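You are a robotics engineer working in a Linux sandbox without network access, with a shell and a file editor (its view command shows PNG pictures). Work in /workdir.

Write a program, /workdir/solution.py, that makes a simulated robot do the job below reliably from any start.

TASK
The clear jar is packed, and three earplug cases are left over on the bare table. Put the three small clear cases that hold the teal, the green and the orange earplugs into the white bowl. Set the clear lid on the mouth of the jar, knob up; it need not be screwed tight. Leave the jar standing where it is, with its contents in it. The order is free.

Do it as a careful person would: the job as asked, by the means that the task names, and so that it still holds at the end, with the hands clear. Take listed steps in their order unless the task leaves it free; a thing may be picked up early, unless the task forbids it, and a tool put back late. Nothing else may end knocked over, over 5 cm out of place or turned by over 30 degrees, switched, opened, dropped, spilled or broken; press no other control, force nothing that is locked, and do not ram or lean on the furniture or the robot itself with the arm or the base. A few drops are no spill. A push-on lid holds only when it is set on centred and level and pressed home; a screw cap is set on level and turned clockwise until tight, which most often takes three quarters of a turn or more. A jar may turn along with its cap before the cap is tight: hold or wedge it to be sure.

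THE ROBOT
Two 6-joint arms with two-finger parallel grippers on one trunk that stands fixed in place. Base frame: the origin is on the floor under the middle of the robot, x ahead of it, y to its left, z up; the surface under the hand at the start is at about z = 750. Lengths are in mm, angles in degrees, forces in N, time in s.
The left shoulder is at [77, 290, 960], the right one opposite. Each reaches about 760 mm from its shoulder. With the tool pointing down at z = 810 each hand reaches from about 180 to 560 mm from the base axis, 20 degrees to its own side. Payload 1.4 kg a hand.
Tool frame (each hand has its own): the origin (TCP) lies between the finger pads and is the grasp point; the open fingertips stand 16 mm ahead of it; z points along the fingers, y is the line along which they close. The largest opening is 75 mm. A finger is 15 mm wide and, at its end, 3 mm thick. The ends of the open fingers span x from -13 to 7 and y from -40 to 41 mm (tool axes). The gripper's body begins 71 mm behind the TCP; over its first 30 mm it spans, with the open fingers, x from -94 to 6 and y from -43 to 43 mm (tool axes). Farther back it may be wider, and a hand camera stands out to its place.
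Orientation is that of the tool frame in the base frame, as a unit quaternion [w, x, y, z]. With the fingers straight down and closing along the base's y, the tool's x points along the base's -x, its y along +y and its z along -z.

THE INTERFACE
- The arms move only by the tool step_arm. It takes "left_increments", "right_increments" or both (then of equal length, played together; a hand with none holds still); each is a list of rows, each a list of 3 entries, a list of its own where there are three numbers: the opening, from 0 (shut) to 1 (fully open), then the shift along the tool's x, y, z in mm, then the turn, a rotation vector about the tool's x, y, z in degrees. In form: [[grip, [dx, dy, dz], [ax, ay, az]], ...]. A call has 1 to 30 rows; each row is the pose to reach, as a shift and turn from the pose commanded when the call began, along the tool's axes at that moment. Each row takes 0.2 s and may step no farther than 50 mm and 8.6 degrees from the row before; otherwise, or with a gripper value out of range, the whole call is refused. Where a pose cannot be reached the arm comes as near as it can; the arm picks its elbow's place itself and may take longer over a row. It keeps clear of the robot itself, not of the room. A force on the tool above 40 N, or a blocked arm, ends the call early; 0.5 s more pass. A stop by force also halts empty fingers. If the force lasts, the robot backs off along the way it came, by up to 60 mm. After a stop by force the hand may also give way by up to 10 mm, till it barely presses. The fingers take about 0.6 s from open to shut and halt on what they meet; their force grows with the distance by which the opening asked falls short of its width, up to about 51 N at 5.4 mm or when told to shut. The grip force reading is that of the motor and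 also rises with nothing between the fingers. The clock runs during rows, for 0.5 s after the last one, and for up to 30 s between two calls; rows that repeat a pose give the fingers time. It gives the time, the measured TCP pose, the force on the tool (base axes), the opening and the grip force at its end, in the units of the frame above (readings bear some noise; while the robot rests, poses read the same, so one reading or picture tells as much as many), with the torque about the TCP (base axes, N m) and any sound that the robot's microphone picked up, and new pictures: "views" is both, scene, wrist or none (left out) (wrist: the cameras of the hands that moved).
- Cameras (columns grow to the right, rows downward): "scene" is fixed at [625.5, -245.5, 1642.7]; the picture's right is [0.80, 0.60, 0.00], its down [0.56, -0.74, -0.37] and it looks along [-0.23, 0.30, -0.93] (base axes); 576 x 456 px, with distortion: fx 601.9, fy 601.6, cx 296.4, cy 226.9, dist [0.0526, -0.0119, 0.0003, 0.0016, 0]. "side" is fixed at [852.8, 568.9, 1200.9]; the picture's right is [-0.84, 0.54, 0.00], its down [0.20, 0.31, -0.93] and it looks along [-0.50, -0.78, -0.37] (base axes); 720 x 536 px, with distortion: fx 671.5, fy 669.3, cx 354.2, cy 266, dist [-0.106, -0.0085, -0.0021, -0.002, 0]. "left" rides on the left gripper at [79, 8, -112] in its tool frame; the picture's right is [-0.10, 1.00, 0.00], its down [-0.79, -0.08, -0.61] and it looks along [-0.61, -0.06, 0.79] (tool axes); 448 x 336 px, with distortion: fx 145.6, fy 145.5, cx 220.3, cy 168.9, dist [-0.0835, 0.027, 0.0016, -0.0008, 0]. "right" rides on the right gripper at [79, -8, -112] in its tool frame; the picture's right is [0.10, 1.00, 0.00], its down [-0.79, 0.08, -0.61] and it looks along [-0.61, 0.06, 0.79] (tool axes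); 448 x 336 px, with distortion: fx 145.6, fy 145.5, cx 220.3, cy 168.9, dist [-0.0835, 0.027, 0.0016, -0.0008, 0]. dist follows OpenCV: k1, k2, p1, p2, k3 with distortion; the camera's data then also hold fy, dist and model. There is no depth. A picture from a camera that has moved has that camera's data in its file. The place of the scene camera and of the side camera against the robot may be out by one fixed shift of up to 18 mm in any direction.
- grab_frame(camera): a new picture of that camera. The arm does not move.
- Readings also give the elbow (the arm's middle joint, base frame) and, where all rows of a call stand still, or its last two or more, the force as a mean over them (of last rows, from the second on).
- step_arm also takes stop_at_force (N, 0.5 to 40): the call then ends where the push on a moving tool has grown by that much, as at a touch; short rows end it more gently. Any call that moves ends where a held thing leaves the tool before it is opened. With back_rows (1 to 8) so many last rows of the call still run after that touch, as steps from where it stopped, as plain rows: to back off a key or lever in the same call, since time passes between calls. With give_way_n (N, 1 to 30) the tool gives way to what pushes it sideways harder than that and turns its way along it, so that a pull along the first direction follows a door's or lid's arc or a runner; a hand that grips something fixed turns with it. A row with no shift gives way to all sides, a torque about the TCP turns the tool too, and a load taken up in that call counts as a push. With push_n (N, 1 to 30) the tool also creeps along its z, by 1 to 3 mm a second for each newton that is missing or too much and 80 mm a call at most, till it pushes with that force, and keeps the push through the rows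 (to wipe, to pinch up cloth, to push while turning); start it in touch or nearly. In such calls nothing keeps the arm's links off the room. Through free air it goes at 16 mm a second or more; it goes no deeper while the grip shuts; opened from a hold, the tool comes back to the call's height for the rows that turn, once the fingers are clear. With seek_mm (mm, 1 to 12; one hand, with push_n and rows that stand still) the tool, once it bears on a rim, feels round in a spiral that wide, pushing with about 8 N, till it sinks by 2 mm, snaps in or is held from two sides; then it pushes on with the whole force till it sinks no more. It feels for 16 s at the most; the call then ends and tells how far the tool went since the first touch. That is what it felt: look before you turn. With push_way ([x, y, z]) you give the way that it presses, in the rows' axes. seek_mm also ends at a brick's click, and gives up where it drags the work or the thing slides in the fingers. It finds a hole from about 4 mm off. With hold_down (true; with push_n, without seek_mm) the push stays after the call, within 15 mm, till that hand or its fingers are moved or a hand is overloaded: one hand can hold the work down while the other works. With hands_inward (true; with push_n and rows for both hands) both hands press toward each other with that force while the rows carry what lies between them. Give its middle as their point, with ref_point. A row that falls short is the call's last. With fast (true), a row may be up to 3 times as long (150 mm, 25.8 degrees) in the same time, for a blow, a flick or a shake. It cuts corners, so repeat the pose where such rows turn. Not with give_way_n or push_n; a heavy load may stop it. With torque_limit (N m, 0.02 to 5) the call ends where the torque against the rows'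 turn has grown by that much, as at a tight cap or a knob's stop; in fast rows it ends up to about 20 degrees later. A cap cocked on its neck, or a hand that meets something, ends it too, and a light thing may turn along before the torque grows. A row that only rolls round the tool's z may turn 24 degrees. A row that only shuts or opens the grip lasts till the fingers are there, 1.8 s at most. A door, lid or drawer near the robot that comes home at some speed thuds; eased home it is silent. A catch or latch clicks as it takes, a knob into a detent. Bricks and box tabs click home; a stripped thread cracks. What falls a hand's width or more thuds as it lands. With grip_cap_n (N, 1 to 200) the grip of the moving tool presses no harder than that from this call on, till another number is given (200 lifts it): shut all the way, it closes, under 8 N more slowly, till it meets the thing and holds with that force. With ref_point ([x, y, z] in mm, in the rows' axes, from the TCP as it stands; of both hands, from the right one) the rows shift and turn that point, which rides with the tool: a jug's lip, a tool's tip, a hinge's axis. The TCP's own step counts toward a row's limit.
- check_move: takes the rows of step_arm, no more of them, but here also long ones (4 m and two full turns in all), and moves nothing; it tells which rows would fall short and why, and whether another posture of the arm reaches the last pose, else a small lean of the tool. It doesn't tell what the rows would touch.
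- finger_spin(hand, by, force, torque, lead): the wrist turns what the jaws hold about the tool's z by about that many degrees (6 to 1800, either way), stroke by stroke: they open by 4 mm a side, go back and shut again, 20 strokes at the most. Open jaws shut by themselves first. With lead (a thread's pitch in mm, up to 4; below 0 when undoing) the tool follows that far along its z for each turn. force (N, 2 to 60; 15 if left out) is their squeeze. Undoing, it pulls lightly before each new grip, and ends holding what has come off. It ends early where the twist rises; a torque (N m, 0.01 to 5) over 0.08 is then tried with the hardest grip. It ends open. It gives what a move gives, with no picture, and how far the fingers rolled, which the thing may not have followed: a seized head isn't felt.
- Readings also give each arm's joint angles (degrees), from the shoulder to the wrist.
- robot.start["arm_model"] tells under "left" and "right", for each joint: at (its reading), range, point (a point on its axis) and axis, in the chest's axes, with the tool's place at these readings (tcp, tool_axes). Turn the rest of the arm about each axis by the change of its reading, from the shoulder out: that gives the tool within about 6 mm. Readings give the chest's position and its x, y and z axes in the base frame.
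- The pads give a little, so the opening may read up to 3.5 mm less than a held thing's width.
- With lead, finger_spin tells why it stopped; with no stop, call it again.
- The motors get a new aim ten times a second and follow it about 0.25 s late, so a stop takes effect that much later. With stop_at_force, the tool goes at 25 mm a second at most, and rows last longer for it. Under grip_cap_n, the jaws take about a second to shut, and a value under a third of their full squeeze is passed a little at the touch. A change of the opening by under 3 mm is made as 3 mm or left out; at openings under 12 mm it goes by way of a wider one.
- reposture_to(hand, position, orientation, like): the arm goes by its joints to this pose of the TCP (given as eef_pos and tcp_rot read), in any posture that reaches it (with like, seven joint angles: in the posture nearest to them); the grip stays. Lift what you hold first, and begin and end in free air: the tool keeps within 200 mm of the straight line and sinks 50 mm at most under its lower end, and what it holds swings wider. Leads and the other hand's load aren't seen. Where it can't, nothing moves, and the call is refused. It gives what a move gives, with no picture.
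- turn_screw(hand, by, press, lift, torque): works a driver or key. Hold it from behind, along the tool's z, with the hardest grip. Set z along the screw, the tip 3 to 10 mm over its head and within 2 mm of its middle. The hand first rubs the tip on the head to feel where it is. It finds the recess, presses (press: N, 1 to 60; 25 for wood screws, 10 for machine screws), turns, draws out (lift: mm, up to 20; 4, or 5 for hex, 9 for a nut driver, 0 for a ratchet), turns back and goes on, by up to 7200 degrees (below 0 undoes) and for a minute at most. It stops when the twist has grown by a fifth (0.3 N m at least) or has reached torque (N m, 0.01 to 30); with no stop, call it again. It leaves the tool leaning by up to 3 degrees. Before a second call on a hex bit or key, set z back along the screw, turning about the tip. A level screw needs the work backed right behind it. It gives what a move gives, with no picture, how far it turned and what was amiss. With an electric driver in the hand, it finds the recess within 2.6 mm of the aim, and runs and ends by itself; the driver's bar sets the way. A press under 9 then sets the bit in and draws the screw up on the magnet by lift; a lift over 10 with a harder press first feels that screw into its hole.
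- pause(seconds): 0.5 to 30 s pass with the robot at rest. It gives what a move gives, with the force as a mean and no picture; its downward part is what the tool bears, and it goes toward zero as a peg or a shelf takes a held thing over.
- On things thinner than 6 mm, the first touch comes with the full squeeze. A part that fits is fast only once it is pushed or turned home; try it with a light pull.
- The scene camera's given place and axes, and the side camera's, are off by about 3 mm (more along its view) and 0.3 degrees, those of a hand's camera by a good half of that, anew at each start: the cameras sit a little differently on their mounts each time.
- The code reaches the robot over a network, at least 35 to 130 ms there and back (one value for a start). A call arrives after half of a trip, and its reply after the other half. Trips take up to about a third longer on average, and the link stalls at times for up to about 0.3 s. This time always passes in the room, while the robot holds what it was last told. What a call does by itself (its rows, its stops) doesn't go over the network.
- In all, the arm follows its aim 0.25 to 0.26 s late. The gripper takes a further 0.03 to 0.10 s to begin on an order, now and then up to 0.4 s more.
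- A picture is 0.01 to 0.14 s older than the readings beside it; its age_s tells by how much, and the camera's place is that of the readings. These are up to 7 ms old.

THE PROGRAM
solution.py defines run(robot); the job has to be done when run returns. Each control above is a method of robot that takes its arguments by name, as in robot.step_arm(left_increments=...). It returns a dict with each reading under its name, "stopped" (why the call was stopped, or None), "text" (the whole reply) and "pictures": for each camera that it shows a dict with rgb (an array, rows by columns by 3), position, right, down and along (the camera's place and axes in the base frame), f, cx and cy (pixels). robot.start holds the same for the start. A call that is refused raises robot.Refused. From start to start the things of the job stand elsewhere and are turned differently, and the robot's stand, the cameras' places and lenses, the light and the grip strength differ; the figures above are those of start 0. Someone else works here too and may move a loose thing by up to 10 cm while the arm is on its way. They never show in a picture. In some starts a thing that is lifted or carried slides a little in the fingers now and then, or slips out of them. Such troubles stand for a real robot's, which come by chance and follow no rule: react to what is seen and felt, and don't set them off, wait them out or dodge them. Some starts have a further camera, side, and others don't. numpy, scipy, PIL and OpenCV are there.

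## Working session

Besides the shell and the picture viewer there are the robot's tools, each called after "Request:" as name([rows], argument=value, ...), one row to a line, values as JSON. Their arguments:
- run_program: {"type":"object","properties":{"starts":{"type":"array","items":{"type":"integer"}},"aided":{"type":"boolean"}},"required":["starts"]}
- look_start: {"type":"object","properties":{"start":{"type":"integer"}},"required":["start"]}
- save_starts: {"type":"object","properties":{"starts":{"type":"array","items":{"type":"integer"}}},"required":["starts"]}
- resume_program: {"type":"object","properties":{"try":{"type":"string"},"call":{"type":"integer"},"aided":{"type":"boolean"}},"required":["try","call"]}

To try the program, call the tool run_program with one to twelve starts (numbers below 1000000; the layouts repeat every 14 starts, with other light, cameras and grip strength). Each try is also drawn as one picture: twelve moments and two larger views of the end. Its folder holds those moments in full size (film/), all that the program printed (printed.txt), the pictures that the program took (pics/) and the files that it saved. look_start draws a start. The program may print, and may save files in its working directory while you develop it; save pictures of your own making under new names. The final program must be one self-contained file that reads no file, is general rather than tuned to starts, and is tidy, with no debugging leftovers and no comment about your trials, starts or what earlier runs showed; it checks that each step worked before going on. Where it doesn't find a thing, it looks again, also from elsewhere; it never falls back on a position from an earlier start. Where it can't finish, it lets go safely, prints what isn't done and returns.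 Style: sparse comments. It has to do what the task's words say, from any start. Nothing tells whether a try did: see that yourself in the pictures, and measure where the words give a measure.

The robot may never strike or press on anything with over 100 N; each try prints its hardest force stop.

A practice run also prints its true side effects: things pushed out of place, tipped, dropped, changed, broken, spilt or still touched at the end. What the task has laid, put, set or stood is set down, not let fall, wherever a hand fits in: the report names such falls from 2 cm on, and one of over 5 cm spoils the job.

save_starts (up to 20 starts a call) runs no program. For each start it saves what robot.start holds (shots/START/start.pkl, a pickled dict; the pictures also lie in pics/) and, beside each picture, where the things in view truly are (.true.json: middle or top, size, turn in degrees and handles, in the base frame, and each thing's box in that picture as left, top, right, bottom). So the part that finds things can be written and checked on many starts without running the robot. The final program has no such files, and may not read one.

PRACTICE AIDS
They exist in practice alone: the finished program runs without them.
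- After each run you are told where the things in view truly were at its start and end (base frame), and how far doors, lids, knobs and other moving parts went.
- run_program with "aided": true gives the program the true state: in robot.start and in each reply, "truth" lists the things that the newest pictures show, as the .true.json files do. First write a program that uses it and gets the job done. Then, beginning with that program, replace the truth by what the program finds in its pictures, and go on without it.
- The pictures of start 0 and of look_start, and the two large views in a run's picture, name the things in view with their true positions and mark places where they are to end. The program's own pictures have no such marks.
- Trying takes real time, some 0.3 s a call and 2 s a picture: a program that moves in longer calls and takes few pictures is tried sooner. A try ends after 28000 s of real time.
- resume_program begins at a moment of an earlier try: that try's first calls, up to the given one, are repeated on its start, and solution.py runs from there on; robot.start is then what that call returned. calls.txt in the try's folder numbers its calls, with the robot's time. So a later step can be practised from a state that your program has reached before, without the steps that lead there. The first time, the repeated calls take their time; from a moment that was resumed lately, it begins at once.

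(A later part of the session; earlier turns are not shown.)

```bash
cd /workdir && sed -n 66,400p solution.py
```

```text
# Shapes

def surface(profile, wall, limb=0.0, power=2.0, step=1.1):
    """Rows of point, normal and two tint weights, for a profile of (radius, height) swept round z."""
    rows = []
    for (r0, z0), (r1, z1) in zip(profile, profile[1:]):
        length = np.hypot(r1 - r0, z1 - z0)
        rings = int(np.ceil(length / step))
        for t in (np.arange(rings) + 0.5) / rings:
            r = r0 + t * (r1 - r0)
            count = int(7 * r / step) + 4
            angle = (np.arange(count) + 0.618 * len(rows)) * 2 * np.pi / count
            ring = np.c_[np.cos(angle), np.sin(angle)]
            ring /= (np.abs(ring) ** power).sum(1, keepdims=True) ** (1 / power)
            out = np.sign(ring) * np.abs(ring) ** (power - 1)
            normal = np.c_[out * (z1 - z0), np.full(count, r0 - r1)] / length
            size = np.linalg.norm(normal, axis=1, keepdims=True)
            area = size * (ring ** 2).sum(1, keepdims=True) * 2 * np.pi * r / count * length / rings
            height = np.full(count, z0 + t * (z1 - z0))
            rows.append(np.c_[r * ring, height, normal / size, area * wall, area * limb])
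    return np.vstack(rows).astype(np.float32)


def hoop(r, z, size, wall):
    return surface([(r + size * np.cos(a), z + size * np.sin(a)) for a in np.arange(7) * np.pi / 3], wall, step=1.4)


def jar_shape():
    body = [(39.6, 1.5), (44.4, 12), (47.6, 42), (49, 66), (46.7, 77), (33.1, 83.4)]
    return [np.vstack([
        surface(body, 0.0096, 0.0096, step=1.6),
        surface([(32.9, 1), (39.6, 1.5)], 0.032),
        surface([(35, 83.4), (35, 100)], 0.005, 0.0096),
        hoop(36.9, 84.7, 2, 0.022),
        surface([(35.8, 89), (35.8, 98.1)], 0.027)])]


def lid_shape():
    knob = [(9.3 * np.sin(a), 33.9 - 9.3 * np.cos(a)) for a in np.linspace(0, np.pi, 9)]
    return [np.vstack([
        hoop(38.3, 1.5, 2.85, 0.015),
        surface([(40.1, 2), (38, 14.6)], 0.026, 0.01),
        surface([(38, 14.6), (35.7, 15.2), (4, 18.5)], 0.021, 0.143),
        hoop(35.7, 6.7, 1, 0.009),
        surface([(4.5, 18.5), (4.5, 28)], 0.031),
        surface(knob, 0.004, 0.033)])]


def case_shape(warmth, on_edge):
    """The shell and the two plugs; the hinge runs along x."""
    shell = surface([(0, 0), (15.3, 0), (18.5, 3), (18.5, 13.9), (14.7, 17.9), (0, 17.9)], 0.06, 0.016, 4.44, 0.8)
    plug = surface([(0, -10.6), (4.3, -10.6), (5.3, -6.6), (5.3, 6.6), (4.3, 10.6), (0, 10.6)], 0.08 * warmth, step=0.8)
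    plug = plug[:, [0, 2, 1, 3, 5, 4, 6, 7]]
    layers = [shell, np.vstack([plug + np.float32([x, 0, 8.3, 0, 0, 0, 0, 0]) for x in (-6.7, 6.7)])]
    if on_edge:
        layers = [cloud[:, [0, 2, 1, 3, 5, 4, 6, 7]] + np.float32([0, -9, 18, 0, 0, 0, 0, 0]) for cloud in layers]
    return layers


def bowl_shape():
    return [surface([(0, 45), (60.6, 45)], 0.17, step=1.3)]


class Thing:
    """Something to be seen (layers) and avoided (skyline, its top as radius and height)."""

    def __init__(self, name, layers, skyline):
        self.name, self.layers = name, layers
        self.skyline = np.vstack([np.linspace(a, b, 12) for a, b in zip(skyline, skyline[1:])])
        self.radius, self.height = self.skyline.max(0)
        self.hull = cylinder(self.radius, 0, 16)
        self.pose, self.slack, self.yaws = None, SURE, [0]

    @property
    def place(self):
        return self.pose[:3, 3]

    def top(self, radius):
        return np.interp(radius, *self.skyline.T)

    def clearance(self, points):
        r, z = np.hypot(*(points[:, :2] - self.place[:2]).T), points[:, 2] - self.place[2]
        distance = np.hypot(r[:, None] - self.skyline[:, 0], z[:, None] - self.skyline[:, 1]).min(1)
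        return float(np.where((z < self.top(r)) & (r < self.radius), -distance, distance).min())


def make_jar():
    return Thing("jar", jar_shape(), [(0, 100), (37, 100), (49, 78), (50, 0)])


def make_lid():
    return Thing("lid", lid_shape(), [(0, 44), (9, 42), (10, 19), (39, 15), (40, 0)])


def make_bowl():
    return Thing("bowl", bowl_shape(), [(0, 7), (25, 7), (38, 13), (47, 23), (57, 46), (60, 46), (61, 0)])


class Case(Thing):
    def __init__(self, warmth, on_edge=False):
        depth, height = (9, 35) if on_edge else (16, 18)
        super().__init__("orange case" if warmth > 0 else "teal or green case", case_shape(warmth, on_edge),
                         [(0, height), (21, height), (22, 0)])
        self.warmth, self.on_edge = warmth, on_edge
        self.hull = np.array(list(itertools.product((-16, 0, 16), (-depth, 0, depth), (0, height))), float)
        self.yaws = range(0, 180 if on_edge else 90, 30)

    def tumble(self):
        self.__init__(self.warmth, not self.on_edge)


# Pictures

def blur(image, sigma):
    return cv2.GaussianBlur(image, (0, 0), sigma)


def edge_field(image, sigma):
    """Gradients, scaled by their local strength so that faint glass counts as much as bright things."""
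    smooth = blur(image, sigma)
    across, down = cv2.Sobel(smooth, cv2.CV_32F, 1, 0) * (sigma / 8), cv2.Sobel(smooth, cv2.CV_32F, 0, 1) * (sigma / 8)
    strength = np.sqrt(blur(across ** 2 + down ** 2, 1.5 * sigma + 1) + 0.004 ** 2)
    return np.dstack([across / strength, down / strength])


class View:
    """A picture and its camera. Glass shows in the share of blue, earplugs in red against green."""

    def __init__(self, picture):
        axes = np.array([picture["right"], picture["down"], picture["along"]]).T
        self.pose = pose(picture["position"], Rotation.from_matrix(axes).as_matrix())
        self.focal = np.array([picture["f"], picture.get("fy", picture["f"])])
        self.centre = np.array([picture["cx"], picture["cy"]])
        self.dist = np.array(picture.get("dist", [0.0] * 5), float)
        colour = picture["rgb"].astype(np.float32) + 3
        total = colour.sum(2)
        self.tints = [colour[..., 2] / total, (colour[..., 0] - colour[..., 1]) / total]
        self.clipped = picture["rgb"].max(2) > 250
        self.clear = np.ones(total.shape, np.float32)
        self.fields = {}
        self.overlapping = []

    def local(self, points):
        return (np.asarray(points) - self.pose[:3, 3]) @ self.pose[:3, :3]

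    def pixels(self, local):
        depth = np.maximum(local[..., 2], 1.0)
        x, y = local[..., 0] / depth, local[..., 1] / depth
        r = x * x + y * y
        k1, k2, p1, p2, k3 = self.dist.tolist()
        s = np.minimum(r, 4.0)
        gain = 1 + s * (k1 + s * (k2 + s * k3)) + 2 * (p1 * y + p2 * x)
        (fx, fy), (cx, cy) = self.focal.tolist(), self.centre.tolist()
        return (x * gain + p2 * r) * fx + cx, (y * gain + p1 * r) * fy + cy

    def project(self, points):
        return np.stack(self.pixels(self.local(points)), -1)

    def ray(self, pixel):
        flat = (np.asarray(pixel, float) - self.centre) / self.focal
        flat = np.append(cv2.undistortPoints(flat.reshape(1, 1, 2), np.eye(3), self.dist), 1.0)
        return self.pose[:3, :3] @ flat / norm(flat)

    def on_level(self, pixel, z):
        ray = self.ray(pixel)
        return self.pose[:3, 3] + ray * (z - self.pose[2, 3]) / ray[2]

    def outline(self, points, grow=0):
        mask = np.zeros(self.clear.shape, np.uint8)
        points = points[self.local(points)[:, 2] > 5]
        if len(points) > 2:
            cv2.fillConvexPoly(mask, cv2.convexHull(self.project(points).clip(-2000, 2000).round().astype(np.int32)), 1)
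        return cv2.dilate(mask, cv2.getStructuringElement(cv2.MORPH_ELLIPSE, (2 * grow + 1,) * 2))

    def hide(self, points, grow=3):
        self.clear *= 1 - self.outline(points, grow)

    def dazzled(self, place):
        patch = self.clipped[self.outline(place + cylinder(70, 0)) > 0]
        return patch.sum() > 0.2 * patch.size

    def box(self, thing, frame, pad):
        """The pixels round a thing, or None if it is out of view."""
        points = carry(frame, thing.layers[0][::23, :3])
        spots = self.project(points)
        size, middle = np.array(self.clear.shape[::-1]), spots.mean(0)
        if self.local(points)[:, 2].min() < 40 or (middle < 5).any() or (middle > size - 5).any():
            return None
        return (*np.maximum(spots.min(0) - pad, 0).astype(int), *np.minimum(spots.max(0) + pad, size).astype(int))

    def draw(self, cloud, frame, box):
        """The tint that a posed cloud adds to the pixels of the box."""
        left, top, right, bottom = map(int, box)
        w, h = right - left + 2, bottom - top + 2
        axes = (frame[:3, :3].T @ self.pose[:3, :3]).astype(np.float32)
        local = cloud[:, :3] @ axes + self.local(frame[:3, 3]).astype(np.float32)
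        u, v = self.pixels(local)
        u, v = u - (left - 1), v - (top - 1)
        far = np.sqrt(np.einsum("ij,ij->i", local, local))
        facing = np.abs(np.einsum("ij,ij->i", cloud[:, 3:6] @ axes, local)) / far
        weight = facing * (cloud[:, 6] + cloud[:, 7] * (1 - facing) ** 2)
        weight *= far * float(self.focal.prod()) / np.maximum(local[:, 2], 20) ** 3
        keep = (u >= 0) & (v >= 0) & (u < w - 1) & (v < h - 1)
        u, v, weight = u[keep], v[keep], weight[keep]
        i, j = np.floor(u), np.floor(v)
        u, v, at = u - i, v - j, (j * w + i).astype(int)
        shares = (0, (1 - u) * (1 - v)), (1, u * (1 - v)), (w, (1 - u) * v), (w + 1, u * v)
        image = sum(np.bincount(at + shift, weight * share, w * h) for shift, share in shares)
        return blur(image.reshape(h, w)[1:-1, 1:-1].astype(np.float32), 0.7)

    def expected(self, thing, frame, box, sigma, behind=0):
        return np.dstack([edge_field(self.draw(cloud, frame, box) + behind, sigma) for cloud in thing.layers])

    def seen(self, thing, box, sigma, margin=0):
        if sigma not in self.fields:
            self.fields[sigma] = np.dstack([edge_field(tint, sigma) for tint in self.tints])
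        field = self.fields[sigma][..., :2 * len(thing.layers)] * self.clear[..., None]
        field = np.pad(field, ((margin, margin), (margin, margin), (0, 0)))
        return field[box[1]:box[3] + 2 * margin, box[0]:box[2] + 2 * margin]

    def scores(self, thing, frame, margin, sigma):
        """How well the thing matches at each shift of up to margin pixels."""
        box = self.box(thing, frame, 3 + 2 * sigma)
        if box is None:
            return np.zeros((2 * margin + 1,) * 2, np.float32)
        model = self.expected(thing, frame, box, sigma)
        return cv2.matchTemplate(self.seen(thing, box, sigma, margin), model, cv2.TM_CCORR) / (np.sum(model ** 2) + 1)

    def shows_plugs(self, point, warmth):
        """Whether the point is clearly warmer than the table, or cooler than any grey."""
        tint = blur(self.tints[1], 1.5)
        table = tint[(self.outline(carry(pose([480, 0, TABLE]), cylinder(200, 0))) > 0) & (self.clear > 0)]
        excess = cv2.getRectSubPix(tint, (1, 1), self.project(point).tolist())[0, 0]
        excess -= np.median(table if table.size else tint)
        return excess > 0.03 if warmth > 0 else excess < -0.12

    def gain(self, thing, frame, other):
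        """How much better the picture is explained with the thing in front of the other than without it."""
        box = self.box(thing, frame, 6)
        if box is None:
            return 0.0
        behind, clear = self.draw(other.layers[0], other.pose, box), self.clear[box[1]:box[3], box[0]:box[2], None]
        seen = self.seen(thing, box, 1.3).ravel()
        both = (self.expected(thing, frame, box, 1.3, behind) * clear).ravel()
        alone = (edge_field(behind, 1.3) * clear).ravel()
        return float(seen @ (both / (norm(both) + 1) - alone / (norm(alone) + 1))) / (norm(seen) + 1)

    def evidence(self, thing, frame, sigma):
        """The match score, and normal equations for a shift and turn of the thing."""
        nothing = 0.0, np.zeros((6, 6)), np.zeros(6)
        box = self.box(thing, frame, 4 + 3 * sigma)
        if box is None:
            return nothing
        clear = self.clear[box[1]:box[3], box[0]:box[2], None]
        rest = 0
        if thing in self.overlapping:
            rest = sum(self.draw(other.layers[0], other.pose, box) for other in self.overlapping if other is not thing)
        model = self.expected(thing, frame, box, sigma, rest)
        if np.sum(model ** 2 * clear) < 0.3 * np.sum(model ** 2):
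            return nothing
        model, seen = (model * clear).ravel(), self.seen(thing, box, sigma).ravel()
        score = float(seen @ model / (model @ model + 1))
        if score < 0.2:
            return (score,) + nothing[1:]
        step = 0.3 * norm(self.local(frame[:3, 3])) / self.focal[0]
        slopes = np.zeros((6, model.size), np.float32)
        for k, size in enumerate([step] * 3 + [step * 57 / thing.radius] * (3 if len(thing.yaws) > 1 else 2)):
            change = np.eye(6)[k] * size
            plus, minus = (self.expected(thing, nudged(frame, d), box, sigma, rest) for d in (change, -change))
            slopes[k] = ((plus - minus) * clear).ravel() / (2 * size)
        weight = score / (3 * sigma ** 2)
        return score, weight * score * slopes @ slopes.T, weight * slopes @ (seen - score * model)

    def search(self, thing, cells, reach, allowed=lambda place: True):
        """The best match of an upright thing within reach of the cells, as score and pose."""
        best = 0.0, None
        for cell, yaw in itertools.product(cells, thing.yaws):
            middle = cell + thing.height / 2 * UP
            margin = int(min(70, reach * self.focal[0] / norm(self.local(middle)))) + 1
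            scores = self.scores(thing, pose(cell, rot(yaw * UP)), margin, 1.3)
            peaks = np.argwhere((scores == cv2.dilate(scores, np.ones((5, 5)))) & (scores > max(best[0], 0.2)))
            for row, column in peaks:
                place = self.on_level(self.project(middle) + (column - margin, row - margin), middle[2])
                place[2] = cell[2]
                if scores[row, column] > best[0] and apart(place, cell) < reach and allowed(place):
                    best = float(scores[row, column]), pose(place, rot(yaw * UP))
        return best


def fit(view, thing, guess, spread, sigmas=(2, 2, 1.3, 1.3, 1.3), frame=None):
    """Refines a thing's pose; spread is how far it may be from the guess. Returns score and pose."""
    frame, hold = guess if frame is None else frame, np.diag(1 / np.square(spread))
    for sigma in sigmas:
        score, curve, slope = view.evidence(thing, frame, sigma)
        frame = nudged(frame, np.linalg.solve(hold + curve, hold @ gap(guess, frame) + slope))
    return score, frame


def best_fit(view, thing, guesses, *how):
    return max((fit(view, thing, guess, *how) for guess in guesses), key=lambda found: found[0])


def aim_camera(view, things, margin):
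    """Turns the view's camera to where the things match best, all together."""
    votes = sum(cv2.dilate(np.maximum(view.scores(thing, thing.pose, margin, 2.5), 0), np.ones((7, 7))) ** 2
                for thing in things)
    row, column = np.unravel_index(blur(votes, 2).argmax(), votes.shape)
    if votes.max() > 0.1:
        pixel = view.centre - (0, 50)
        swing = np.cross(view.ray(pixel + (column - margin, row - margin)), view.ray(pixel))
        view.pose = nudged(view.pose, np.r_[0, 0, 0, np.degrees(swing)])


def register(view, things, target, mount, guess, spread, sigmas):
    """Fits the tool that bears the camera to the things, which may each give a little.

    Returns the tool's pose and the things' poses and scores.
    """
    tool = view.pose @ np.linalg.inv(mount)
    give = [[20 if thing is target else thing.slack] * 2 + [0.3] + [45 / thing.radius] * 2 + [10] for thing in things]
    hold = np.diag(1 / np.square(np.r_[spread, 0.01, np.ravel(give)]))
    state, scores = np.zeros(len(hold)), {}
    # The unknowns are the tool's pose, the map's scale and each thing's own pose.
    own = {thing: np.eye(6, len(hold), 7 + 6 * k) for k, thing in enumerate(things)}
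    for thing in things:
        own[thing][:2, 6] = (thing.place - guess[:3, 3])[:2]
    for sigma in sigmas:
        state[:6] = gap(tool, guess)
        matrix, vector = hold.copy(), -hold @ state
        for thing in things:
            frame, link = nudged(thing.pose, own[thing] @ state), own[thing].copy()
            link[:, :6] = -np.eye(6)
            link[:3, 3:6] = np.radians(np.cross(frame[:3, 3] - tool[:3, 3], np.eye(3)).T)
```

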